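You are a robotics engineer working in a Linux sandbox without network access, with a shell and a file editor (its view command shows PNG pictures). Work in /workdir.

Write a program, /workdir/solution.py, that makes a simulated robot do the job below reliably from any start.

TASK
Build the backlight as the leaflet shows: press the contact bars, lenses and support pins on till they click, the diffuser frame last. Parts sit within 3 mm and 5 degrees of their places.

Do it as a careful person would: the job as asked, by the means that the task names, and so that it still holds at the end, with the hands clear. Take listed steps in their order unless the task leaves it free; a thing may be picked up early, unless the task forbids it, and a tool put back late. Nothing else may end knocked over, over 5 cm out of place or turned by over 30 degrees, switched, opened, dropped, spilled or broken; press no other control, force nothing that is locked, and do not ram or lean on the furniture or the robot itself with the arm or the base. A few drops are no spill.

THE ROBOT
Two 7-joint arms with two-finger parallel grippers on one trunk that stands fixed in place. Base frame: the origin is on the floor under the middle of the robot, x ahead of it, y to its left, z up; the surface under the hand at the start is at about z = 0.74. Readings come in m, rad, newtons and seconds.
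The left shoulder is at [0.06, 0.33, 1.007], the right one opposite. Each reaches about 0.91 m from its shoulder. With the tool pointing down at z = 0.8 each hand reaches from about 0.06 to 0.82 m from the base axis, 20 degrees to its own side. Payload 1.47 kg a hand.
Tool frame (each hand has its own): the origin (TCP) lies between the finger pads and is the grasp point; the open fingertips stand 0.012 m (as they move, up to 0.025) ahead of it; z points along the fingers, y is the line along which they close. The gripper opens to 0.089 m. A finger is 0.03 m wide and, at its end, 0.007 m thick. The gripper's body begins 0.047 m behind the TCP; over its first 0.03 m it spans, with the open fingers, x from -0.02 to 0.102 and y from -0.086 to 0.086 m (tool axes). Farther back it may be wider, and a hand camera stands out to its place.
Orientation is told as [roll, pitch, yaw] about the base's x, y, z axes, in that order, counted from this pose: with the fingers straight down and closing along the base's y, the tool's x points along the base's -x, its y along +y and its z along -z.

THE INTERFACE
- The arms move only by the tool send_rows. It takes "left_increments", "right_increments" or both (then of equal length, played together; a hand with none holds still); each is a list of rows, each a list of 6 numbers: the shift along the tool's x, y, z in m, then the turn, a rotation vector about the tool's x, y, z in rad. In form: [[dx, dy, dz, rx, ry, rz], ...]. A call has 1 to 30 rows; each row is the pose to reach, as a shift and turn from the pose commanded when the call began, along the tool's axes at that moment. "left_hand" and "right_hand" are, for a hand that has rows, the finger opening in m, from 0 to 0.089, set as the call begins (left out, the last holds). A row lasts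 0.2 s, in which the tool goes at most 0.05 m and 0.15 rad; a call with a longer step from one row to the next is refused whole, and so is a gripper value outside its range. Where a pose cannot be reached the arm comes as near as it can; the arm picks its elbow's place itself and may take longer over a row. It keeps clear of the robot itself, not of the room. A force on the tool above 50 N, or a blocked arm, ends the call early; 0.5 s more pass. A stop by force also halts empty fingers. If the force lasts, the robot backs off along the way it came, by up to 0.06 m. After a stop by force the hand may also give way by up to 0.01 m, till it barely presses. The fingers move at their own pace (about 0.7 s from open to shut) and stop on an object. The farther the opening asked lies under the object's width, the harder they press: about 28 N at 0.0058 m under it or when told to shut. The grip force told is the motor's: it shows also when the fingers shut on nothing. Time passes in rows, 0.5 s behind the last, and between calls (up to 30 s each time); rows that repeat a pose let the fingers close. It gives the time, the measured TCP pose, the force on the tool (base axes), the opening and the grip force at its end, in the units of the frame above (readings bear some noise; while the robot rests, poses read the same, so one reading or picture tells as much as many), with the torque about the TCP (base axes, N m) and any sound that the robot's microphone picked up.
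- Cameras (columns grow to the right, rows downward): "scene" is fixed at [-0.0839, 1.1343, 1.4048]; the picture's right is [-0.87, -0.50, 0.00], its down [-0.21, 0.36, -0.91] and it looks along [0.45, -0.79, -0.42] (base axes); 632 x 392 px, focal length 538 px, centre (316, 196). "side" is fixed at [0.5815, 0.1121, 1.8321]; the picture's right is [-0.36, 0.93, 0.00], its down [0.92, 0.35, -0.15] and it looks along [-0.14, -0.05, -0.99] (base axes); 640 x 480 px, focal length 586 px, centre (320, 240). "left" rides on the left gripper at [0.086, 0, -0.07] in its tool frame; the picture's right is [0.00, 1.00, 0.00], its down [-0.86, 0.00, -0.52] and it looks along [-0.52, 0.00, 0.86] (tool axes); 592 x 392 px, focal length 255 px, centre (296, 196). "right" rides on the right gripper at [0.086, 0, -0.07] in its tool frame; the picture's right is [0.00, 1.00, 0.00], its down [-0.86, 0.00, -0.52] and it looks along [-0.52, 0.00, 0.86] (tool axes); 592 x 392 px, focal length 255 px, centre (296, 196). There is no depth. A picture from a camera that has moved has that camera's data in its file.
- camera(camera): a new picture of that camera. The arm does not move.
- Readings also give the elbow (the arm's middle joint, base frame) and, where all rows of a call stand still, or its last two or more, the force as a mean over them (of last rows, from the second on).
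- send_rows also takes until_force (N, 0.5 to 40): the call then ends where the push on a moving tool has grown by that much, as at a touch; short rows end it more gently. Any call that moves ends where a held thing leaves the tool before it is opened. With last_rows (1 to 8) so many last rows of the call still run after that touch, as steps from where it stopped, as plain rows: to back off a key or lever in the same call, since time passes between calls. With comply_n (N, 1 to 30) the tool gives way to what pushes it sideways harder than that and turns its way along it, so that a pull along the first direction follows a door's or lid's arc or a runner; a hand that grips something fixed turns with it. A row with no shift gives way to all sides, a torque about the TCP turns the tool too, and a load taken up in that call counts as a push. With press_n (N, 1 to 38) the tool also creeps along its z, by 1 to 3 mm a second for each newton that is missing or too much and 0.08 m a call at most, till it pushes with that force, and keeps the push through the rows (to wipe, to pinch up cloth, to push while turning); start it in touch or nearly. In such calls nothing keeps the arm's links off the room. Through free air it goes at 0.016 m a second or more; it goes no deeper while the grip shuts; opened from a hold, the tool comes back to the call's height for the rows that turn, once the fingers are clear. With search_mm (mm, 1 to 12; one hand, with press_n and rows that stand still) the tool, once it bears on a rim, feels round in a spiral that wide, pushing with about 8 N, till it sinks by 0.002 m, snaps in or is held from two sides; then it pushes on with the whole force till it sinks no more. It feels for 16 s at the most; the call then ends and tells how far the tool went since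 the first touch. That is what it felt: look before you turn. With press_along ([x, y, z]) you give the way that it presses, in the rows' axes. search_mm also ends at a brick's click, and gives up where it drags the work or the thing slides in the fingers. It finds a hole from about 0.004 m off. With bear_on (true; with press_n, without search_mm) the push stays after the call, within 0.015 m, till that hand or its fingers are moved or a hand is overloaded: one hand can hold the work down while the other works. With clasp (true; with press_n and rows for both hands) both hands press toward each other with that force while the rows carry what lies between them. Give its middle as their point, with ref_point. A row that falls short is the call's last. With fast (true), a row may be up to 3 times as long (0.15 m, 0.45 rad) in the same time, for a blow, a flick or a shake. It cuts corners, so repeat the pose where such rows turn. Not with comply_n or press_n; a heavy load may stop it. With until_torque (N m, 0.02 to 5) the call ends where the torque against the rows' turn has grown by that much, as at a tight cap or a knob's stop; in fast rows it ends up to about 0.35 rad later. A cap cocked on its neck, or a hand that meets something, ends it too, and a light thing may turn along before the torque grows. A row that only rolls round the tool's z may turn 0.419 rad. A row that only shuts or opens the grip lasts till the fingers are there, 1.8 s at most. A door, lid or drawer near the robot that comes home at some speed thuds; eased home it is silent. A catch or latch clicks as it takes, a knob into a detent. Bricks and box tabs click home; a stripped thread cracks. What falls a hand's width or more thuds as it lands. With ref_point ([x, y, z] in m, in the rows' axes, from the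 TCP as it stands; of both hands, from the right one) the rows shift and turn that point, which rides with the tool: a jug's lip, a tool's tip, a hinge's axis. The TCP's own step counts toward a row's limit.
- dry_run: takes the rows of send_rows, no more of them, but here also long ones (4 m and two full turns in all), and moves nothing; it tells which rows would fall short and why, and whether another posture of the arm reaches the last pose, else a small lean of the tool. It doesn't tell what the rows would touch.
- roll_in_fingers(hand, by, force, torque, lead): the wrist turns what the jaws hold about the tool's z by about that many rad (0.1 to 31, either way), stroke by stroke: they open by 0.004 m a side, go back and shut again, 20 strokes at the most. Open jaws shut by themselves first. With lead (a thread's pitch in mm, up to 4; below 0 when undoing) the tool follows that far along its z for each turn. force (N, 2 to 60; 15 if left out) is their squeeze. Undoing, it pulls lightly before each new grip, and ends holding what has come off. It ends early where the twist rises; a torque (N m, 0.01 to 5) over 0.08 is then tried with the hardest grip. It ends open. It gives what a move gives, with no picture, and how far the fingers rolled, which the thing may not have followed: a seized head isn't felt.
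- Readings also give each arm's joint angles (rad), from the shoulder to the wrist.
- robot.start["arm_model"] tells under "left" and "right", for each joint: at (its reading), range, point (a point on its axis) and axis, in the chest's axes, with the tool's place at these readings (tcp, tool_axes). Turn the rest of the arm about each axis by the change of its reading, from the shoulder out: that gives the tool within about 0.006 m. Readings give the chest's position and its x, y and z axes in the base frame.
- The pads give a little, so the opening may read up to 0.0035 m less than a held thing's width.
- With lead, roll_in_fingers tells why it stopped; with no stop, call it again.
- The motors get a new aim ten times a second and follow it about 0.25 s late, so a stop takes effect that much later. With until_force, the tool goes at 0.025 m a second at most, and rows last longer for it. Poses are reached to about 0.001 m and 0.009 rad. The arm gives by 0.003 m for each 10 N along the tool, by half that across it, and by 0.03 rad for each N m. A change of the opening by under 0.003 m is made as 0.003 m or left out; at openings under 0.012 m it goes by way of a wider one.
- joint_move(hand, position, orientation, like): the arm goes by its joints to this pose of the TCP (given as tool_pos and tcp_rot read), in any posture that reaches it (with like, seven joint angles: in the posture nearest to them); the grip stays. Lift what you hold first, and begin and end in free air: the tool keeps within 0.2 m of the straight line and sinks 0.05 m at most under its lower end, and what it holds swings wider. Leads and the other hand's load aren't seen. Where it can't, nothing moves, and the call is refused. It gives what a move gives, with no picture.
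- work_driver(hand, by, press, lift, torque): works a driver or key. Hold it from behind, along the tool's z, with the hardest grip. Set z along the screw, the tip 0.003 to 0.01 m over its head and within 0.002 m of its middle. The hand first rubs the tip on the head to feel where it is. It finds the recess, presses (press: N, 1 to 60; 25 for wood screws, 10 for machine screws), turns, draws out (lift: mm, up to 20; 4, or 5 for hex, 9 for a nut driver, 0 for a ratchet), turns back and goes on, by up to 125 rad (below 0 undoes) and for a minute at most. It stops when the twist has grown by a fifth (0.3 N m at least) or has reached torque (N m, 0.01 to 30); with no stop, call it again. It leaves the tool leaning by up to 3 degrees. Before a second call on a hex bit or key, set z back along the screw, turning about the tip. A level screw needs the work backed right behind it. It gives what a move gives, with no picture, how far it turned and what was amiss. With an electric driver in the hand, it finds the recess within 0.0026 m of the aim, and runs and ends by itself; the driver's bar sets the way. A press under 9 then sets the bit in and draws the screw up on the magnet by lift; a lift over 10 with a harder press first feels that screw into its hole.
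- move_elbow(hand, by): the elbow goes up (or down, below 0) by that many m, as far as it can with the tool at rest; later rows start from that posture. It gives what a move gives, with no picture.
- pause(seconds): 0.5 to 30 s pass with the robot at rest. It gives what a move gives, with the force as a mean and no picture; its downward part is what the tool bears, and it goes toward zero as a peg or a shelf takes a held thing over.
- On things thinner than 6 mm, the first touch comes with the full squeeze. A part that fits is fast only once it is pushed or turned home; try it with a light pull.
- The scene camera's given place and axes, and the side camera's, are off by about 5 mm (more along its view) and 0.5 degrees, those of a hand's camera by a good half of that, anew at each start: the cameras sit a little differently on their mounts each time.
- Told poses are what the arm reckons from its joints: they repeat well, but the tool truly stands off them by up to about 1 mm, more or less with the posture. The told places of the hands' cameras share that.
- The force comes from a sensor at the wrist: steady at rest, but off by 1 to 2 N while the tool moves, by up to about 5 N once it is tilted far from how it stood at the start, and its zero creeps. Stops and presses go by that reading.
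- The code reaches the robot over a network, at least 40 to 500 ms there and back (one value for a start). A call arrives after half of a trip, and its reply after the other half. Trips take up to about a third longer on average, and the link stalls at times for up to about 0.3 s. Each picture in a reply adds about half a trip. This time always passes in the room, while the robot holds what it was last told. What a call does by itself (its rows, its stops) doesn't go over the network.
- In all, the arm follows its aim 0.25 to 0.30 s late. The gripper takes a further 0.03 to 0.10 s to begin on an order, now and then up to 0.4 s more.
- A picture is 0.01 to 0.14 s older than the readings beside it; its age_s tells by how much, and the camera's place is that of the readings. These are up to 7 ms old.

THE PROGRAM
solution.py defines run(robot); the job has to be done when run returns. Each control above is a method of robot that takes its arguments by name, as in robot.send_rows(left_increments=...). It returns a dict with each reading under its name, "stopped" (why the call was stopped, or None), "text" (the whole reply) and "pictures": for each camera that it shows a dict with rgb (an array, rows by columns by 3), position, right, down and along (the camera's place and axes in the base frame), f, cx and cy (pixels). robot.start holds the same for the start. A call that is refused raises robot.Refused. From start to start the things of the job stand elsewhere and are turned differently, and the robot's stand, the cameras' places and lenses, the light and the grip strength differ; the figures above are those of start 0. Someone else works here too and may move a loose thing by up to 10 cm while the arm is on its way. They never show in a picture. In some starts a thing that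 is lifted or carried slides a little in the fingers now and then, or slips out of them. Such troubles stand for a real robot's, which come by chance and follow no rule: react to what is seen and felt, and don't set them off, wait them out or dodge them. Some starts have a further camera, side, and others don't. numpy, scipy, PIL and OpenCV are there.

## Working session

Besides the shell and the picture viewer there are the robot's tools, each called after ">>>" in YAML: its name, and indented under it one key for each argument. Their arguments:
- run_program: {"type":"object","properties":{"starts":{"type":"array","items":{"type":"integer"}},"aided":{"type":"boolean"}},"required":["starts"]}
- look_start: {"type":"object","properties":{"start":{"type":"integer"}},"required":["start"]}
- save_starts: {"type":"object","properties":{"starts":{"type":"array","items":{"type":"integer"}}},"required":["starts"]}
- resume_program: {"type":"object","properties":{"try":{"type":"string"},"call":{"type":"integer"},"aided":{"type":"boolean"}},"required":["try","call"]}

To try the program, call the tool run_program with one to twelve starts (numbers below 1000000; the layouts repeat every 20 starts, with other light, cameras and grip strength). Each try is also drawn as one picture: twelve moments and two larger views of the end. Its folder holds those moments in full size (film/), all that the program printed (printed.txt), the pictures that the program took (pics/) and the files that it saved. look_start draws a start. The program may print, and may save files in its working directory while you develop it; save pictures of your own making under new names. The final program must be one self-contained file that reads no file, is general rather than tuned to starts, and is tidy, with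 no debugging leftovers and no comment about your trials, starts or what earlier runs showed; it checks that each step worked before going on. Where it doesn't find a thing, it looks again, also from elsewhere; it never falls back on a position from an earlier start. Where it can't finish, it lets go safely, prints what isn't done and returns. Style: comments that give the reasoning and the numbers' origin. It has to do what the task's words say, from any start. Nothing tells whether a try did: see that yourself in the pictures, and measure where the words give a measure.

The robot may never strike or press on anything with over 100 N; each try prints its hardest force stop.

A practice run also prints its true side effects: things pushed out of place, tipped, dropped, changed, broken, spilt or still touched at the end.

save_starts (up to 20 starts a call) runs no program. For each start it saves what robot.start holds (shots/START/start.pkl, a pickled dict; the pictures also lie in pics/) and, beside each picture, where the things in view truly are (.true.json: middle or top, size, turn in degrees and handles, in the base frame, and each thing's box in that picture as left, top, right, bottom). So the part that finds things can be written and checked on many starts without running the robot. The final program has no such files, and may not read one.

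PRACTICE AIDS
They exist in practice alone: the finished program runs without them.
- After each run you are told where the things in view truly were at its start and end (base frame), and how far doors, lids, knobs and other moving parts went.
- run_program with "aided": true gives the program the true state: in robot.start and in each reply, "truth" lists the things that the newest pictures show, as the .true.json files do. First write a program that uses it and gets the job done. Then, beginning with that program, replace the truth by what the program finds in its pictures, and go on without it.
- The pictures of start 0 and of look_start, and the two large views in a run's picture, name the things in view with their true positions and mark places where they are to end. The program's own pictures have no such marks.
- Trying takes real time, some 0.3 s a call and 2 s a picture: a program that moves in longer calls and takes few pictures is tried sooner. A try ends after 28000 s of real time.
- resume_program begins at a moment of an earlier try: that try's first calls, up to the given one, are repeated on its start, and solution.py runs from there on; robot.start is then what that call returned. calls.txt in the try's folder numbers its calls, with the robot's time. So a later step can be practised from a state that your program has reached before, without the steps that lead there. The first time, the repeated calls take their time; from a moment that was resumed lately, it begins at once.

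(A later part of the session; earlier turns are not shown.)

```bash
cd /workdir; cat parts/30_vision*
```

```text
# ---------------------------------------------------------------- pictures and edge fits

# Slope of brightness (its share a pixel) from which on an edge counts as clear; the cameras'
# grain makes about a fifth of this.
CLEAR_EDGE = 0.08


def lookup(image, pixels):
    """Values of the image at pixel positions of shape (rows, columns, 2)."""
    pixels = pixels.astype(np.float32)
    return cv2.remap(image, pixels[..., 0], pixels[..., 1], cv2.INTER_LINEAR, borderMode=cv2.BORDER_REPLICATE)


class View:
    """A hand camera's picture, with the camera's pose and the hand as it stood."""

    def __init__(self, picture, tool, mount, opening):
        self.rgb = np.asarray(picture["rgb"], np.float32)
        self.camera = tool @ mount
        self.focal, self.centre = picture["f"], np.array([picture["cx"], picture["cy"]]) - 0.5
        self.tool, self.hand = tool, (tool, hand_boxes(opening, grow=1.5)[IN_SIGHT])
        self.fingers = Thing(finger_outline(opening), tool)
        smooth = cv2.GaussianBlur(self.rgb, (0, 0), 0.6)
        self.slopes = [cv2.Sobel(smooth, -1, dx, 1 - dx, ksize=1) / 2 for dx in (1, 0)]
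        self.grey_slopes = np.dstack([slope.mean(2) for slope in self.slopes])
        self.level = cv2.GaussianBlur(self.rgb.mean(2), (0, 0), 2) + 10

    @property
    def eye(self):
        return self.camera[:3, 3]

    def local(self, points):
        return (points - self.eye) @ self.camera[:3, :3]

    def project(self, points):
        local = self.local(points)
        return self.focal * local[..., :2] / np.maximum(local[..., 2:], 1e-3) + self.centre

    def sees(self, points, cover=()):
        """Which points are in the picture, hidden neither by the hand nor by `cover`."""
        inside = (np.abs(self.project(points) - self.centre) < self.centre - 4).all(1)
        if inside.any():
            inside[inside] = ~Boxes([self.hand, *cover]).hide(self.eye, points[inside])
        return inside

    def colours(self, points):
        return lookup(self.rgb, self.project(points)[None])[0]

    def outline(self, thing):
        """Edge rows, in the thing's frame, of the outline of its convex pieces."""
        toward = unit(self.eye - thing.frame[:3, 3]) @ thing.frame[:3, :3]
        if thing.shape is LENS and thing.tilt > np.radians(165):
            return [LENS_UNDERSIDE]
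        rings = []
        for hull in thing.shape.hulls:
            pixels = self.project(carry(thing.frame, hull)).astype(np.float32)
            order = cv2.convexHull(pixels, clockwise=True, returnPoints=False).ravel()
            order = np.r_[order, order[0]]
            rings.append((hull[order], pixels[order]))
        rows = [rim for rim, face in FACES.get(thing.shape, ()) if toward @ face > 0.25]
        for points, pixels in rings:
            run = np.r_[0, np.cumsum(np.linalg.norm(np.diff(pixels, axis=0), axis=1))]
            at = np.linspace(0, run[-1], int(np.clip(run[-1] / 2, 8, 120)), endpoint=False)
            k = np.searchsorted(run, at, side="right") - 1
            share = ((at - run[k]) / (run[k + 1] - run[k]))[:, None]
            samples = points[k] + share * (points[k + 1] - points[k])
            ring = edge_rows(samples / MM, unit(points[k + 1] - points[k]), thing.shape.look, 0 * samples)
            for _, other in rings:
                if other is not pixels:
                    spots = self.project(carry(thing.frame, ring[:, :3]))
                    ring = ring[[cv2.pointPolygonTest(other, tuple(spot), True) < -0.3 for spot in spots]]
            rows.append(ring)
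        return rows

    def edges(self, thing, cover=(), shaded=False):
        """The thing's edge samples that should show: points, inward picture normals, looks."""
        rows = np.vstack([thing.shape.edges, *self.outline(thing)])
        axes = thing.frame[:3, :3]
        points = carry(thing.frame, rows[:, :3])
        shows = np.sum((rows[:, 6:9] @ axes.T) * (self.eye - points), 1) >= 0
        if thing is not self.fingers:
            shows &= self.sees(points, cover if thing.shape.hulls else [*cover, thing.solid])
        rows, points = rows[shows], points[shows]
        along = unit(self.project(points + 1e-4 * rows[:, 3:6] @ axes.T) - self.project(points))
        return points, along[:, ::-1] * [1, -1], np.full(len(rows), ANY) if shaded else rows[:, 9]

    def response(self, pixels, normals, looks):
        """How strongly each sample's edge shows at its row of pixel positions, in grey a pixel."""
        normals = normals[:, None].astype(np.float32)

        def across(where, rows):
            return np.sum(lookup(self.grey_slopes, where) * normals[rows], -1)

        strength = np.zeros(pixels.shape[:2], np.float32)
        step, line, either = np.abs(looks) == 1, looks == LINE, looks == ANY
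        if step.any():
            strength[step] = looks[step, None] * across(pixels[step], step)
        if line.any():
            strength[line] = (across(pixels[line] + 0.9 * normals[line], line)
                              - across(pixels[line] - 0.9 * normals[line], line)) / 2
        if either.any():
            # A change of colour along the edge belongs to some other edge that crosses it.
            right, down = (lookup(slope, pixels[either]) for slope in self.slopes)
            nx, ny = normals[either][..., :1], normals[either][..., 1:]
            strength[either] = (np.sqrt(np.mean((right * nx + down * ny) ** 2, -1))
                                - 0.7 * np.sqrt(np.mean((right * ny - down * nx) ** 2, -1)))
        return strength

    def match(self, points, normals, looks, reach):
        """For each sample: how far (px) along its normal the edge lies, and how clear it is."""
        offsets = np.arange(-reach - 0.5, reach + 0.6, 0.5)
        pixels = self.project(points)[:, None]
        profile = self.response(pixels + offsets[:, None] * normals[:, None], normals, looks)
        profile /= lookup(self.level, pixels)
        before, peak, after = profile[:, :-2], profile[:, 1:-1], profile[:, 2:]
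        # Of two edges in reach the nearer one wins, unless it is much weaker.
        worth = np.sqrt(np.maximum(peak, 0)) * np.exp(-0.5 * (offsets[1:-1] / reach) ** 2)
        worth[(peak < before) | (peak < after)] = 0
        best = np.arange(len(points)), worth.argmax(1)
        bend = np.minimum(before[best] - 2 * peak[best] + after[best], -1e-9)
        fine = np.clip(0.25 * (before[best] - after[best]) / bend, -0.25, 0.25)
        return offsets[1:-1][best[1]] + fine, np.tanh(peak[best] / CLEAR_EDGE) * (worth[best] > 0)


def support(thing, views, cover=(), shaded=False):
    """The share of the thing's edges that the pictures bear out to within about 0.7 px."""
    found = [np.zeros(0)]
    for view in views:
        points, normals, looks = view.edges(thing, cover, shaded)
        if len(points):
            offset, clear = view.match(points, normals, looks, 2)
            found.append(clear * np.exp(-0.5 * (offset / 0.7) ** 2))
    found = np.concatenate(found)
    # A few samples fit anything, so they count as if there were 25 at least.
    return float(found.sum() / max(len(found), 25))


def slide(thing, views, shifts, cover=(), shaded=False):
    """How well the thing's edges lie on the pictures' for each of the given shifts."""
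    total, count = np.zeros(len(shifts)), 0
    for view in views:
        points, normals, looks = view.edges(thing, cover, shaded)
        if len(points):
            every = slice(None, None, 1 + len(points) // 150)
            pixels = view.project(points[every, None] + shifts)
            strength = view.response(pixels, normals[every], looks[every]) / lookup(view.level, pixels)
            total += np.tanh(np.maximum(strength, 0) / (2 * CLEAR_EDGE)).sum(0)
            count += len(pixels)
    return total / max(count, 25)


def freedom(x=0, y=0, z=0, roll=0, pitch=0, yaw=0, axes=np.eye(3)):
    """The ways that a fit may move a thing, as twists of the size that is to be expected:
    shifts (mm) along and turns (degrees) about the given axes."""
    sizes = np.r_[np.array([x, y, z]) * MM, np.radians([roll, pitch, yaw])]
    return (np.kron(np.eye(2), axes.T) * sizes[:, None])[sizes > 0]


def fit(loose, views, cover=(), shaded=False, mount_freedom=np.zeros((0, 6)), reaches=(4, 3, 2, 2)):
    """Moves things (pairs of a thing and its freedom) till their edges lie on the pictures'.
    With mount_freedom the camera's mount, shared by the views, is fitted too; the outline of
    the open fingers, whose place is known, then counts as well."""
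    ways = [way for _, way in loose] + [mount_freedom]
    ends = np.cumsum([0] + [len(way) for way in ways])
    spans = [slice(a, b) for a, b in zip(ends, ends[1:])]
    frames, cameras = [thing.frame for thing, _ in loose], [view.camera for view in views]
    amounts = np.zeros(ends[-1])
    for reach in reaches:
        rows, misses, weights = [], [], []
        for view in views:
            known = [(view.fingers, freedom(), slice(0))] if len(mount_freedom) else []
            for thing, way, span in [(*pair, span) for pair, span in zip(loose, spans)] + known:
                points, normals, looks = view.edges(thing, cover, shaded)
                if not len(points):
                    continue
                miss, clear = view.match(points, normals, looks, reach)
                # Change of the picture position along the normal for a shift of the point.
                local = view.local(points)
                slope = np.column_stack([normals, -np.sum(normals * local[:, :2], 1) / local[:, 2]])
                slope *= view.focal / local[:, 2:]
                world = slope @ view.camera[:3, :3].T
                row = np.zeros((len(points), len(amounts)))
                row[:, span] = np.hstack([world, np.cross(points - thing.frame[:3, 3], world)]) @ way.T
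                row[:, spans[-1]] = -np.hstack([slope, np.cross(local, slope)]) @ mount_freedom.T
                rows.append(row), misses.append(miss), weights.append(clear)
        if not rows:
            return
        rows, misses, weights = np.vstack(rows), np.concatenate(misses), np.concatenate(weights)
        step = np.zeros(len(amounts))
        for _ in range(4):
            # Cauchy weights drop samples that caught some other edge; neighbouring samples
            # err alike, so each counts as if it were 1 px unsure.
            weight = weights / (1 + ((misses - rows @ step) / (0.25 * reach)) ** 2)
            step = np.linalg.solve(rows.T @ (rows * weight[:, None]) + np.eye(len(step)),
                                   rows.T @ (weight * misses) - amounts)
        amounts += step
        for (thing, way), span, frame in zip(loose, spans, frames):
            thing.frame = twisted(frame, amounts[span] @ way)
        for view, camera in zip(views, cameras):
            view.camera = camera @ twisted(np.eye(4), amounts[spans[-1]] @ mount_freedom)


def settle(thing, views, span, way, cover=(), shaded=False, heights=(0,)):
    """Looks for the thing within `span` of its pose, fits it there and gives the support."""
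    steps = np.linspace(-span, span, 2 * int(np.clip(span / MM, 3, 15)) + 1)
    shifts = grid(steps, steps, heights)
    thing.frame = shifted(thing.frame, shifts[slide(thing, views, shifts, cover, shaded).argmax()])
    fit([(thing, way)], views, cover, shaded)
    return support(thing, views, cover, shaded)


def centre_on_fingers(views):
    """Shifts the views' camera in its mount till the open fingers show where they are. It may
    be off by 5 mm across its view and by twice that along it."""
    across, along = np.arange(-6, 6.1, 1) * MM, np.arange(-12, 12.1, 1) * MM
    shifts = grid(across, across, along)
    scores = sum(slide(view.fingers, [view], -shifts @ view.camera[:3, :3].T) for view in views)
    for view in views:
        view.camera = view.camera @ pose(shifts[scores.argmax()])
```

```bash
cd /workdir; sed -n 1,300p parts/40_scene*
```

```text
# ---------------------------------------------------------------- the scene

# The table is at about 0.74 m and the board is 10 mm thick; the fit of the pan corrects this.
BOARD_HEIGHT = 0.75
# Where a part may be, in the pan's frame (mm): the board and a hand's width round it.
SEARCH_XS, SEARCH_YS = (-235, 250), (-500, 520)
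# Least support for a fit to count. True things get 0.6 to 0.95, chance fits stay under 0.45.
FOUND = 0.5
# From up to this far a pin is 11 px wide, enough to be noticed.
SIGHT = 0.33
# A part that leans less than this is taken as standing upright.
UPRIGHT = np.radians(12)

# First guesses come from patterns laid over a top view: a rectangle that stands out from the
# band round it. A pattern has weights for brightness, yellowness and greenness, the rectangle's
# half width and half length, and from how far to how far out the band runs (mm). A second
# pattern is for a part that has fallen: it looks for the LEDs of a strip in the white pan, and
# for the plain grey body of a bar on its side.
PATTERNS = {PAN: [((0, 0, -1), (66, 116), (10, 24))],
            STRIP: [((1, 0, 0), (8, 94), (2, 8)), ((0, 1, 0), (2.5, 51), (2, 7))],
            BAR: [((1, 2, 0), (2.5, 22), (1, 5)), ((-1, 0, -5), (6, 45), (4, 10))],
            FRAME: [((1, 0, 0), (58, 108), (8, 16))]}


def top_view(view, xs, ys, z):
    """The picture laid on the plane at height z (rows along x), and where it shows that plane."""
    points = grid(xs, ys, [z])
    shape = len(xs), len(ys)
    steep = unit(view.eye - points)[:, 2] > 0.45
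    steep[steep] = view.sees(points[steep])
    return lookup(view.rgb, view.project(points).reshape(*shape, 2)), steep.reshape(shape)


def greenness(rgb):
    """About 0.3 on the board, in its shadows too, and about 0 on everything else."""
    return (rgb[..., 1] - rgb[..., 0]) / (rgb[..., 1] + rgb[..., 0] + 10)


def yellowness(rgb):
    """0.5 and more on copper and on an LED, about 0 on what is white or grey."""
    return np.log((rgb[..., 0] + 10) / (rgb[..., 2] + 10))


def peaks(score, count, apart):
    """The highest local maxima of a map, as (row, column)."""
    tops = np.argwhere((score >= cv2.dilate(score, np.ones((apart, apart)))) & (score > 0))
    return tops[np.argsort(-score[tuple(tops.T)])[:count]]


def guesses(view, shape, z, pattern):
    """Poses for a pan, strip, bar or frame that lies level with its underside at z, the
    likeliest first."""
    pitch = 4 * MM if shape in (PAN, FRAME) else 2 * MM
    xs, ys = (np.arange(-0.45, 0.45, pitch) + view.eye[k] for k in (0, 1))
    rgb, valid = top_view(view, xs, ys, z + (1 if shape is BAR else 0.7) * shape.corners[:, 2].max())
    if not valid.any():
        return []
    weights, half, (gap, band) = pattern
    hues = [np.log(rgb.mean(2) + 10), np.maximum(yellowness(rgb), 0), np.clip(greenness(rgb), 0, 0.15)]
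    layer = np.dstack(hues) @ weights
    layer = np.where(valid, layer, np.median(layer[valid])).astype(np.float32)
    reach = int((np.hypot(*half) + band) * MM / pitch) + 1
    steps = np.arange(-reach, reach + 1) * pitch / MM
    yaws = np.radians(np.arange(-90, 90, 3 if shape is STRIP else 6))
    scores = []
    for yaw in yaws:
        out = np.abs(grid(steps, steps) @ turn(yaw * UP)[:2, :2]).reshape(len(steps), -1, 2) - half
        inside = (out <= 0).all(2)
        sides, ends = ((out[..., k] > gap) & (out[..., k] <= band) & (out[..., 1 - k] <= 0) for k in (0, 1))
        # It has to stand out both ways, which a long edge or wall doesn't.
        scores.append(np.minimum(*(cv2.filter2D(layer, -1, inside / inside.sum() - part / part.sum())
                                   for part in (sides, ends))))
    scores = np.array(scores)
    return [pose((xs[i], ys[j], z), turn(yaws[scores[:, i, j].argmax()] * UP))
            for i, j in peaks(scores.max(0) * valid, 60, 15)]


def coloured_like(part, view, cover=()):
    """Whether a part has the colours of one: shadows and corners can have its edges, but not
    these. None for a plain grey bar whose copper would be out of sight."""
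    def colour(points):
        points = points[view.sees(points, cover)]
        return np.median(view.colours(points), 0) + 5 if len(points) >= 2 else np.full(3, np.nan)

    def patch(xs, ys, z):
        return colour(carry(part.frame, grid(xs, ys, [z]) * MM))

    along = np.linspace(-1, 1, 9)
    if part.shape.round:
        # Lenses and pins are about twice as light as the board or the table round them.
        top = view.colours(part.middle + (np.vstack([1.5 * spokes(8), 4 * spokes(12)]) + 3 * UP) * MM).mean(1)
        return bool(np.median(top) > 1.25 * np.percentile(view.colours(part.middle + 15 * MM * spokes(24)).mean(1), 80))
    if part.shape is STRIP:
        leds = patch([0], [-LED_PITCH, 0, LED_PITCH], 3.5)
        return bool(yellowness(leds) > yellowness(patch([-6, 6], 24 * along, 2)) + 0.15)
    if part.shape is FRAME:
        return bool(patch(50 * along, 100 * along, DIFFUSER_TOP).mean() > 2 * patch([-70, 70], 110 * along, 22).mean())
    stripe, body = patch([0], 18 * along, 11), patch([-5.5, 5.5], 40 * along, 11)
    if unit(view.eye - part.middle) @ part.axis > 0.25 and not np.isnan(stripe[0]):
        # A highlight bleaches the copper.
        return bool(stripe[0] > 1.3 * body[0] and (yellowness(stripe) > yellowness(body) + 0.2 or stripe[0] > 240))
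    body = colour(part.spine(0.028) + 6 * MM * part.upper)
    return None if greenness(body) < 0.08 and yellowness(body) < 0.35 else False


def evenness(lens, views, cover):
    """From 1 to -1, whether a lens's underside looks flat where it should show; 0 if it doesn't
    show. A flat face varies by 1 to 2 % about a smooth slope, a dome by 5 % and more."""
    disc = np.vstack([radius * MM * spokes(24) for radius in (1.5, 3, 4.5, 5.5, 6.5, 7.5)])
    points, verdicts = carry(lens.frame, disc), []
    for view in views:
        shows = view.sees(points, cover)
        if unit(view.eye - lens.middle) @ lens.axis < -0.4 and shows.mean() > 0.5:
            grey = view.colours(points[shows]).mean(1) + 5
            slope = np.column_stack([disc[shows, :2], np.ones(len(grey))])
            rough = np.std(grey - slope @ np.linalg.lstsq(slope, grey, rcond=None)[0]) / np.median(grey)
            verdicts.append(np.clip(np.log2(0.035 / (rough + 1e-4)), -1, 1))
    return float(np.mean(verdicts)) if verdicts else 0


def tint(part, views, cover):
    """From 1 to -1, whether a small part in the pan has a lens's pale blue: that is 0.04 greener
    than the pan's grey and white, which differ by 0.015 among themselves."""
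    verdicts = []
    for view in views:
        top, around = (points[view.sees(points, cover)] for points in (
            part.middle + (np.vstack([1.5 * spokes(8), 4.5 * spokes(12)]) + 2 * UP) * MM,
            part.middle + (15 * spokes(24) + 6 * UP) * MM))
        if len(top) > 5 and len(around) > 5:
            contrast = np.median(greenness(view.colours(top))) - np.median(greenness(view.colours(around)))
            verdicts.append(np.clip(contrast / 0.017 - 1, -1, 1))
    return float(np.mean(verdicts)) if verdicts else 0


def lyings(thorough):
    """The ways that a small part can lie: shape, tilt (degrees), heading of its axis and how
    much less likely that is. Other tilts than these first ones need something to lean on."""
    ways = [(LENS, 0, 0, 0), (LENS, 180, 0, 0), (PIN, 0, 0, 0)]
    ways += [(PIN, 90, k, 0) for k in range(0, 360, 15 if thorough else 45)]
    if thorough:
        ways += [(LENS, tilt, k, 0.06) for tilt in (28, 56, 90, 122, 150) for k in range(0, 360, 20)]
        ways += [(PIN, tilt, k, 0.08) for tilt in (50, 126) for k in range(0, 360, 30)]
    else:
        ways += [(LENS, 70, k, 0.06) for k in range(0, 360, 60)]
    return ways


def resting_freedom(part):
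    """How a fit may move a part that lies on the bench."""
    if not part.shape.round:
        return freedom(4, 4, 0.7, yaw=4) if part.upper[2] > 0.9999 else freedom(4, 4, 2, 3, 3, 4)
    if abs(part.frame[2, 2]) > 0.999:
        return freedom(3, 3, 0.7)
    axes = turn(heading(part.frame[:3, 2]) * UP)
    if part.shape is PIN and abs(part.frame[2, 2]) < 0.01:
        return freedom(3, 3, 0.7, yaw=10)
    return freedom(3, 3, 2, pitch=12, yaw=10, axes=axes)


class Scene:
    """What is known of the bench: the pan with what is seated in it, and the loose things."""

    def __init__(self):
        self.pan = None
        self.leaflet = None
        self.seated = []  # things in the pan's frame
        self.loose = []  # things in the base frame
        self.spots = np.zeros((0, 3))  # places where a part could lie, in the base frame
        self.worth = np.zeros(0)  # for each, how much it is worth a look: 0 once it has been seen
        self.hunches = []  # sightings too weak to count, for when nothing better is left
        self.blanks = []  # places where a part was sighted but a close look showed none
        self.astray = False  # whether a part has fallen or is missing: it may lie anywhere, and anyhow

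    def at(self, x, y, z=0):
        """Base frame place of a point given in the pan's frame, in mm."""
        return carry(self.pan.frame, np.array([x, y, z]) * MM)

    def placed(self, part):
        """A seated part in the base frame."""
        return Thing(part.shape, self.pan.frame @ part.frame)

    def fixed(self):
        solids = [self.pan.solid, (self.pan.frame, BENCH.boxes)]
        solids += [self.placed(part).solid for part in self.seated]
        return solids + ([self.leaflet.solid] if self.leaflet else [])

    def solids(self, but=None):
        return self.fixed() + [thing.solid for thing in self.loose if thing is not but]

    def floor(self, points):
        """Height of the highest wide, level surface under each point."""
        boxes = [BENCH.boxes[0], BENCH.boxes[1], PAN.boxes[4]]
        boxes += [np.sort(carry(part.frame, STRIP.boxes[0]), 0) for part in self.seated if part.shape is STRIP]
        boxes, local = np.array(boxes), carry(inverse(self.pan.frame), points)[:, None, :2]
        under = ((local >= boxes[:, 0, :2]) & (local <= boxes[:, 1, :2])).all(2)
        return self.pan.frame[2, 3] + np.where(under, boxes[:, 1, 2], TABLE_TOP * MM).max(1)

    def in_pan(self, point):
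        return (np.abs(carry(inverse(self.pan.frame), point)[:2]) < PAN.corners.max(0)[:2]).all()

    def may_lie_at(self, point):
        """Whether a loose part is looked for there. The pan is full of things that look like
        one, so it is searched only when a part has gone missing."""
        x, y, _ = carry(inverse(self.pan.frame), point) / MM
        within = SEARCH_XS[0] < x < SEARCH_XS[1] and SEARCH_YS[0] < y < SEARCH_YS[1]
        return within and (self.astray or not self.in_pan(point))

    def is_loose(self, part):
        """False for a fit that has caught a seated part, or a boss or rail."""
        return Boxes(self.fixed()).gaps(part.middle[None] + 2 * MM * UP)[0] > 0 and not any(
            self.same_place(part, other) and abs(part.middle[2] - other.middle[2]) < 5 * MM
            for other in map(self.placed, self.seated))

    # The pan and the leaflet

    def find_pan(self, view):
        """Looks for the pan all over the picture."""
        height = self.pan.frame[2, 3] if self.pan else BOARD_HEIGHT
        cover = lambda pan: [(pan.frame @ part.frame, part.shape.boxes) for part in self.seated]
        pans = [Thing(PAN, frame) for frame in guesses(view, PAN, height, PATTERNS[PAN][0])[:4]]
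        for pan in pans:
            settle(pan, [view], 0.016, freedom(5, 5, 8, yaw=4), cover(pan))
        scores = [settle(pan, [view], 0.004, freedom(5, 5, 8, yaw=4), cover(pan)) for pan in pans]
        if not pans or max(scores) < FOUND:
            return False
        self.pan = pans[int(np.argmax(scores))]
        return True

    def track_pan(self, view, cover=()):
        """Fits the pan, with the strips that are seated in it, afresh: the board is loose, and
        each arm's reckoning is off by up to 1 mm in a way that depends on its posture."""
        strips = [part for part in self.seated if part.shape is STRIP]
        edges = [np.column_stack([carry(part.frame, STRIP.edges[:, :3]), STRIP.edges[:, 3:6] @ part.frame[:3, :3].T,
                                  STRIP.edges[:, 6:]]) for part in strips]
        whole = Thing(Shape("pan", PAN.boxes, [PAN.edges, *edges]), self.pan.frame)
        cover = [*cover, *(self.placed(part).solid for part in self.seated)]
        # A search could slide it along edges that leave one direction open, so none is made first.
        for span in (0, 0.015):
            whole.frame = self.pan.frame
            if settle(whole, [view], span, freedom(2, 2, 1.5, yaw=0.7), cover) > FOUND:
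                self.pan.frame = whole.frame
                return True
        return False

    def shows_seated(self, seat, view):
        """Whether the picture shows the seat's part within 2.5 mm and 2 degrees of its place."""
        self.track_pan(view)
        cover = self.fixed()
        place, part = self.placed(seat), self.placed(seat)
        fit([(part, freedom(1.5, 1.5, 1, 0 if seat.shape.round else 1, 0, 1, place.frame[:3, :3]))], [view], cover)
        turned = angle_between(part.frame[:3, 1], place.frame[:3, 1])
        return (support(part, [view], cover) > FOUND - 0.1 and distance(part.frame, place.frame) < 2.5 * MM
                and turned < np.radians(2))

    def find_leaflet(self, views):
        """The leaflet stands somewhere behind the board and leans away from the robot."""
        shifts = grid(np.arange(-60, 61, 2), np.arange(-160, 161, 5), [0]) * MM @ self.pan.frame[:3, :3].T
        cover, tries = self.fixed()[:2], []
        for yaw in np.radians(np.arange(-14, 15, 1.5)):
            axes = self.pan.frame[:3, :3] @ turn(yaw * UP) @ turn([0, -LEAFLET_SLOPE, 0])
            page = Thing(LEAFLET, pose(self.at(175, 0, LEAFLET_LIP), axes))
            scores = slide(page, views, shifts, cover)
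            tries.append((scores.max(), Thing(LEAFLET, shifted(page.frame, shifts[scores.argmax()]))))
        page = max(tries, key=lambda entry: entry[0])[1]
        fit([(page, freedom(4, 6, 1, yaw=2))], views, cover, reaches=(6, 4, 3, 2))
        if support(page, views, cover) < 0.25:
            # Not seen: keep clear of all the places where it could stand.
            axes = self.pan.frame[:3, :3] @ turn([0, -LEAFLET_SLOPE, 0])
            page = Thing(Shape("leaflet", [box((0, 330), (-330, 330), (-200, 0))]), pose(self.at(150, 0, TABLE_TOP), axes))
        self.leaflet = page

    # Loose parts

    def begin_search(self):
        """Counts the whole bench as unseen; the board is the likelier place for a part."""
        local = grid(np.arange(*SEARCH_XS, 15), np.arange(*SEARCH_YS, 15), [0])
        spots = carry(self.pan.frame, local * MM)
        spots[:, 2] = self.floor(spots) + 7 * MM
        free = Boxes(self.fixed()).gaps(spots) > 4 * MM
        off_board = np.maximum(0, np.maximum([BOARD_XS[0], BOARD_YS[0]] - local[:, :2],
                                             local[:, :2] - [BOARD_XS[1], BOARD_YS[1]])).max(1)
        self.spots, self.worth = spots[free], np.where(off_board < 45, 1, 0.2)[free]
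        self.blanks = []

    def unseen(self, around):
        """The places not yet seen, and their worth for a part that is expected near `around`."""
        spots, worth = self.spots[self.worth > 0], self.worth[self.worth > 0]
        return spots, worth * np.where(np.linalg.norm((spots - around)[:, :2], axis=1) < 0.25, 1, 0.15)

    def doubt(self, place):
        """A part may have been moved, or have fallen, to anywhere within 13 cm of this place."""
        self.worth[np.linalg.norm((self.spots - place)[:, :2], axis=1) < 0.13] = 2

    def take_in(self, view):
        """Notes all loose things that the picture shows, and drops those that it shows to be gone."""
        self.loose = [thing for thing in self.loose if not self.is_gone(thing, view)]
        for shape in (FRAME, STRIP, BAR):
            if sum(part.shape is shape for part in self.seated) < sum(part.shape is shape for part in SEATS):
```

```bash
cd /workdir; sed -n 301,600p parts/40_scene*
```

```text
                self.find_long(view, shape)
        self.find_small(view)
        near = (self.worth > 0) & (np.linalg.norm(self.spots - view.eye, axis=1) < SIGHT)
        near[near] = view.sees(self.spots[near], self.fixed())
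        self.worth[near] = 0

    def is_gone(self, thing, view):
        """Whether the picture shows the thing's place well, but not the thing."""
        cover = self.solids(but=thing)
        near = np.linalg.norm(thing.middle - view.eye) < (0.8 if thing.shape.round else 1.3) * SIGHT
        if not near or self.share_in_view(thing, view, cover) < 0.75:
            return False
        return settle(Thing(thing.shape, thing.frame), [view], 0.004, resting_freedom(thing), cover) < FOUND - 0.15

    @staticmethod
    def share_in_view(thing, view, cover):
        """The share of a thing's upper face that the picture would show."""
        low, high = thing.shape.corners.min(0), thing.shape.corners.max(0)
        points = carry(thing.frame, grid(*np.linspace(low, high, 5).T[:2], [(low[2] + high[2]) / 2]))
        points[:, 2] = carry(thing.frame, thing.shape.corners)[:, 2].max()
        return view.sees(points, cover).mean()

    def candidates(self, shape):
        """The sighted things that may be a part of this shape, the most promising first. From
        afar a lens and a pin can be mistaken for each other."""
        things = [thing for thing in self.loose
                  if thing.shape is shape or (shape.round and thing.shape.round and not thing.seen)]
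        return sorted(things, key=lambda thing: (thing.trouble, thing.shape is not shape, not thing.fresh,
                                                 distance(thing.frame, self.pan.frame) - thing.score))

    def leads(self, shape):
        """The hunches that may be a part of this shape, the strongest first."""
        things = [thing for thing in self.hunches if thing.shape is shape or (shape.round and thing.shape.round)]
        return sorted(things, key=lambda thing: -thing.score)

    def sighted(self, part, coloured):
        """Notes a fit from a search picture as a part or as a hunch."""
        part.score -= 0.15 * (coloured is False)
        rivals = [other for other in self.loose if self.same_place(part, other)]
        if (any(other.seen or other.score > part.score for other in rivals) or not self.is_loose(part)
                or any(np.linalg.norm((place - part.middle)[:2]) < 0.008 for place in self.blanks)):
            return
        if part.score > FOUND and coloured and not self.in_pan(part.middle):
            self.remember(part)
        elif part.score > FOUND - 0.2:
            # What shows in several pictures is more likely to be there.
            alike = [part] + [other for other in self.hunches if self.same_place(part, other)]
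            self.hunches = [other for other in self.hunches if other not in alike]
            best, *others = sorted(alike, key=lambda thing: -thing.score)
            best.score += 0.1 * sum(other.score for other in others)
            self.hunches.append(best)

    def remember(self, part):
        """Adds a part, in place of any that was thought to lie there."""
        self.hunches = [other for other in self.hunches if not self.same_place(part, other)]
        for other in self.loose:
            if self.same_place(part, other):
                part.trouble = other.trouble
        self.loose = [other for other in self.loose if not self.same_place(part, other)] + [part]

    def forget(self, part):
        self.loose = [other for other in self.loose if other is not part]
        self.hunches = [other for other in self.hunches if other is not part]

    @staticmethod
    def same_place(a, b):
        if a.shape.round and b.shape.round:
            return np.linalg.norm((a.middle - b.middle)[:2]) < 0.011
        near = 1.5 * a.shape.corners[:, 0].max()
        return a.shape is b.shape and np.linalg.norm((a.spine(near)[:, None] - b.spine(near))[..., :2], axis=2).min() < near

    @staticmethod
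    def laid(part, ground, view):
        """A long part, moved along the line of sight and tilted till it rests on the ground (a
        function for its height): of the planes that touch the ground's high points under the
        part, it takes the one that is lowest under its middle."""
        part = part.turned(swing(part.upper, UP))
        across = np.cross(part.frame[:3, 1], UP)
        width, length, height = np.abs((carry(part.frame, part.shape.corners) - part.middle)
                                       @ np.column_stack([across, part.frame[:3, 1], UP])).max(0)
        # Its place is unsure, so what lies under its outer 3 mm doesn't count.
        foot = rectangle(width / MM - 3, length / MM - 3, 0, ANY, pitch=2)[:, :2] @ [across, part.frame[:3, 1]]
        for _ in range(2):
            points = np.column_stack([foot[:, :2], ground(part.middle + foot)])
            planes = ConvexHull(np.vstack([points, np.zeros(3)])).equations
            planes = np.vstack([planes[planes[:, 2] > 0.75], np.r_[UP, -points[:, 2].max()]])
            plane = planes[np.argmin(-planes[:, 3] / planes[:, 2])]
            line = view.eye - part.middle
            part.frame = shifted(part.frame, ((height - plane[3]) / plane[2] - part.middle[2]) * line / line[2])
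        return part.turned(swing(UP, plane[:3]))

    def round_about(self, shape):
        """What a long part can lie on or behind."""
        return self.fixed() + [thing.solid for thing in self.loose if thing.shape is FRAME and shape is not FRAME]

    def likeness(self, part, views):
        """A long part's support. Any two parallel lines fit the sides of a bar without its
        copper, so its ends then count as much."""
        cover = [self.pan.solid]
        score = support(part, views, cover)
        if part.shape is BAR and part.tilt > UPRIGHT:
            score = (score + support(part, views, cover + [(part.frame, block(10.5, 42, -2.5, 13.5)[None])])) / 2
        return score

    def jiggled(self, part, views):
        """The best fit from starts scattered round a long part's pose: where it rests in a way
        that the bench's boxes don't explain, its parallel edges are easily mixed up."""
        width, length, _ = part.shape.corners.max(0) / MM
        way = freedom(2, 2, 3, *np.degrees([6 / length, 4 / width, 2 / length]), part.frame[:3, :3])
        best = part
        for amounts in np.random.default_rng(0).normal(size=(40, 6)):
            other = Thing(part.shape, twisted(best.frame, amounts @ way))
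            settle(other, views, 4 * MM, way, [self.pan.solid])
            other.score = self.likeness(other, views)
            best = max(best, other, key=lambda thing: thing.score)
        # A level pose on the floor is the surer one, if it fits nearly as well.
        return best if best.score > part.score + 0.06 * (part.upper[2] > 0.9999) else part

    def identify_long(self, guess, views, span):
        """The strip, bar or frame within `span` of a guess, as it would rest there, and whether
        it has the colours of one."""
        cover, tries, starts = [self.pan.solid], [], [guess]
        if guess.shape is BAR and (self.astray or guess.fresh or guess.tilt > UPRIGHT):
            starts += [guess.turned(roll * guess.frame[:3, 1]) for roll in np.radians([90, 180, 270])]
        if guess.shape is STRIP and self.astray:
            # White on white, it fits nearly as well one LED further on.
            starts += [Thing(STRIP, guess.frame @ pose((0, side * LED_PITCH * MM, 0))) for side in SIDES]
        for start in starts:
            for ground in (Boxes(self.round_about(guess.shape)).tops, self.floor):
                part = start
                for reach in (span, 3 * MM):
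                    part = self.laid(part, ground, views[0])
                    settle(part, views, reach, resting_freedom(part), cover)
                part.score = self.likeness(part, views)
                verdicts = [coloured_like(part, view, cover) for view in views]
                tries.append((part, True if True in verdicts else False if False in verdicts else None))
                # Beside a wall it may have been put on top of it by mistake; else one try will do.
                if part.upper[2] > 0.9999:
                    break
        return max(tries, key=lambda entry: entry[0].score + {True: 0.15, None: 0, False: -0.15}[entry[1]])

    def find_long(self, view, shape):
        """Notes the strips, bars or frames that the picture shows."""
        height = self.pan.frame[2, 3] + (RAIL_TOP * MM if shape is STRIP else 0)
        for pattern in PATTERNS[shape][:1 + self.astray]:
            parts = [Thing(shape, frame) for frame in guesses(view, shape, height, pattern)]
            # The table's front edge, just before the board, would bring many false guesses.
            parts = (part for part in parts if self.may_lie_at(part.middle) and self.may_lie_at(part.middle - [0.025, 0, 0])
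                     and view.sees(part.spine(), self.round_about(shape)).mean() > 0.4)
            for guess in itertools.islice(parts, 6 if shape is BAR else 3):
                part, coloured = self.identify_long(guess, [view], 0.009)
                # A piece of it fits in more ways than one.
                part.score *= self.share_in_view(part, view, [self.pan.solid])
                self.sighted(part, coloured)

    def confirm(self, thing, views):
        """What close views show at the place where a thing was sighted; None if nothing."""
        part, coloured = (self.identify(thing.middle, views), True) if thing.shape.round else (
            self.identify_long(thing, views, 0.012))
        if not part.shape.round and (self.astray or part.upper[2] < 0.9999) and part.score > FOUND - 0.25:
            part = self.jiggled(part, views)
        if part.score < FOUND or coloured is False or not self.is_loose(part):
            self.blanks.append(thing.middle)
            return None
        part.seen, part.trouble = True, thing.trouble
        self.remember(part)
        return part

    def sift(self, views):
        """Weighs the hunches of small parts afresh that show in these close views: two of them
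        together aren't easily fooled."""
        for hunch in self.leads(LENS)[:12] if len(views) > 1 else ():
            if all(np.linalg.norm(hunch.middle - view.eye) < 0.22
                   and view.sees(hunch.middle[None] + 4 * MM * UP, self.fixed())[0] for view in views):
                self.forget(hunch)
                part = self.identify(hunch.middle, views)
                if part.score > FOUND and self.is_loose(part) and not self.is_known(part.middle):
                    self.remember(part)
                elif part.score > FOUND - 0.1:
                    self.sighted(part, None)

    def is_known(self, place):
        """Whether a small part is known to lie there, or a close look has shown that none does."""
        known = [part.middle for part in self.loose if part.shape.round] + self.blanks
        return any(np.linalg.norm((other - place)[:2]) < 0.008 for other in known)

    def refit(self, part, view):
        """Fits a part once more, from right over it. False if it isn't there any more."""
        cover = self.solids(but=part)
        if part.shape.round and not view.sees(part.middle[None] + 5 * MM * UP, cover)[0]:
            return True
        again = Thing(part.shape, part.frame)
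        way, span = (freedom(2, 2, 0.3), 3 * MM) if part.shape.round else (freedom(2, 2, 0.7, yaw=1), 5 * MM)
        if settle(again, [view], span, way, cover) < FOUND - 0.1 or distance(again.frame, part.frame) > 1.3 * span:
            return False
        part.frame = again.frame
        return True

    def fit_held(self, part, view):
        """Fits a part that is in the fingers, and gives its support. It can only have turned and
        shifted in the plane of the pads, or slid down between them; the frame then sags too."""
        axes, shaded = view.tool[:3, :3], part.shape.round
        way = (freedom(2, 0.4, 0.5, axes=axes) if part.shape.round else
               freedom(2, 0.5, 1, 2, 1, 0.5, axes) if part.shape is FRAME else freedom(2, 0.4, 0.5, 0.5, 2, 0.5, axes))
        grasp = carry(view.tool, 0.02 * UP)
        sag = np.cross(UP, unit(part.middle - grasp)) * (part.shape is FRAME)
        tries = []
        for slid in (0, 2.5, 5, 7.5):
            again = Thing(part.shape, shifted(pivot(grasp, 0.01 * slid * sag) @ part.frame, -slid * MM * UP))
            fit([(again, way)], [view], shaded=shaded, reaches=(6, 4, 3, 2, 2))
            tries.append((support(again, [view], shaded=shaded) - 0.12 * (slid > 0), again.frame))
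        score, part.frame = max(tries, key=lambda entry: entry[0])
        return score

    def find_small(self, view):
        """Notes the lenses and pins that the picture shows: blobs of their size, lighter or less
        green than what is round them, whose outline fits."""
        pitch, height = 1.5 * MM, self.pan.frame[2, 3] + 4 * MM
        xs, ys = (np.arange(-0.3, 0.3, pitch) + view.eye[k] for k in (0, 1))
        rgb, valid = top_view(view, xs, ys, height)
        layer = cv2.GaussianBlur(np.log(rgb[..., 2] + 10) - 2 * greenness(rgb), (0, 0), 4.5 * MM / pitch)
        xx, yy, xy = (cv2.Sobel(layer, -1, a, b, ksize=3) / 4 for a, b in ((2, 0), (0, 2), (1, 1)))
        # The lesser curvature is high on a blob but not on a line or an edge.
        blob = (-(xx + yy) / 2 - np.hypot((xx - yy) / 2, xy)) * (4.5 * MM / pitch) ** 2
        cover = self.fixed() + [thing.solid for thing in self.loose if not thing.shape.round]
        solids = Boxes(cover)
        for i, j in peaks(((blob - 0.012) * valid).astype(np.float32), 60, 7):
            place = np.array([xs[i], ys[j], height])
            for _ in range(2):
                drop = (self.floor(place[None])[0] + 6 * MM - view.eye[2]) / (place - view.eye)[2]
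                place = view.eye + drop * (place - view.eye)
            if (self.may_lie_at(place) and solids.gaps(place[None])[0] > 2 * MM and view.sees(place[None], cover)[0]
                    and not self.is_known(place)):
                part = self.identify(place, [view], thorough=False)
                self.sighted(part, coloured_like(part, view))

    def identify(self, place, views, thorough=True):
        """The small part near `place` and the way it lies: each posture is slid over the
        pictures, the best few are fitted, and the one with the most support wins."""
        cover = self.fixed() + [thing.solid for thing in self.loose if not thing.shape.round]
        steps = np.arange(-8, 8.1, 1) * MM if thorough else np.arange(-6, 6.1, 1.5) * MM
        shifts = grid(steps, steps, [0])
        ground = self.floor(place[None])[0]
        shifts[:, 2] = self.floor(place + shifts) - ground
        solids, tries = Boxes(cover), []
        for shape, tilt, bearing, doubt in lyings(thorough):
            part = Thing(shape, pose(axes=turn(np.radians(bearing) * UP) @ turn([0, np.radians(tilt), 0])))
            part.frame = shifted(part.frame, np.r_[(place - part.middle)[:2], ground - part.bottom])
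            scores = slide(part, views, shifts, cover)
            part.frame = shifted(part.frame, shifts[scores.argmax()])
            round_it = np.r_[part.middle[:2], part.bottom + 4 * MM] + 12 * MM * spokes(16)
            if tilt % 90 == 0 or solids.gaps(round_it).min() < 0:
                tries.append((scores.max() - doubt, doubt, part))
        flat, tilted = tries[:3], sorted(tries[3:], key=lambda entry: -entry[0])
        lying, leaning = [e for e in tilted if not e[1]], [e for e in tilted if e[1]]
        finals = []
        for _, doubt, part in flat + (lying[:3] + leaning[:8] if thorough else lying[:1] + leaning[:1]):
            fit([(part, resting_freedom(part))], views, cover, reaches=(2, 2, 2))
            even = 0.3 * evenness(part, views, cover) if part.shape is LENS else 0
            score = support(part, views, cover) - doubt + min(even, 0)
            if self.in_pan(place):
                score += 0.12 * tint(part, views, cover) * (1 if part.shape is LENS else -0.5)
            part.score = score + max(even, 0) * (score > FOUND - 0.1) / 2
            finals.append(part)
        return max(finals, key=lambda part: part.score)
```

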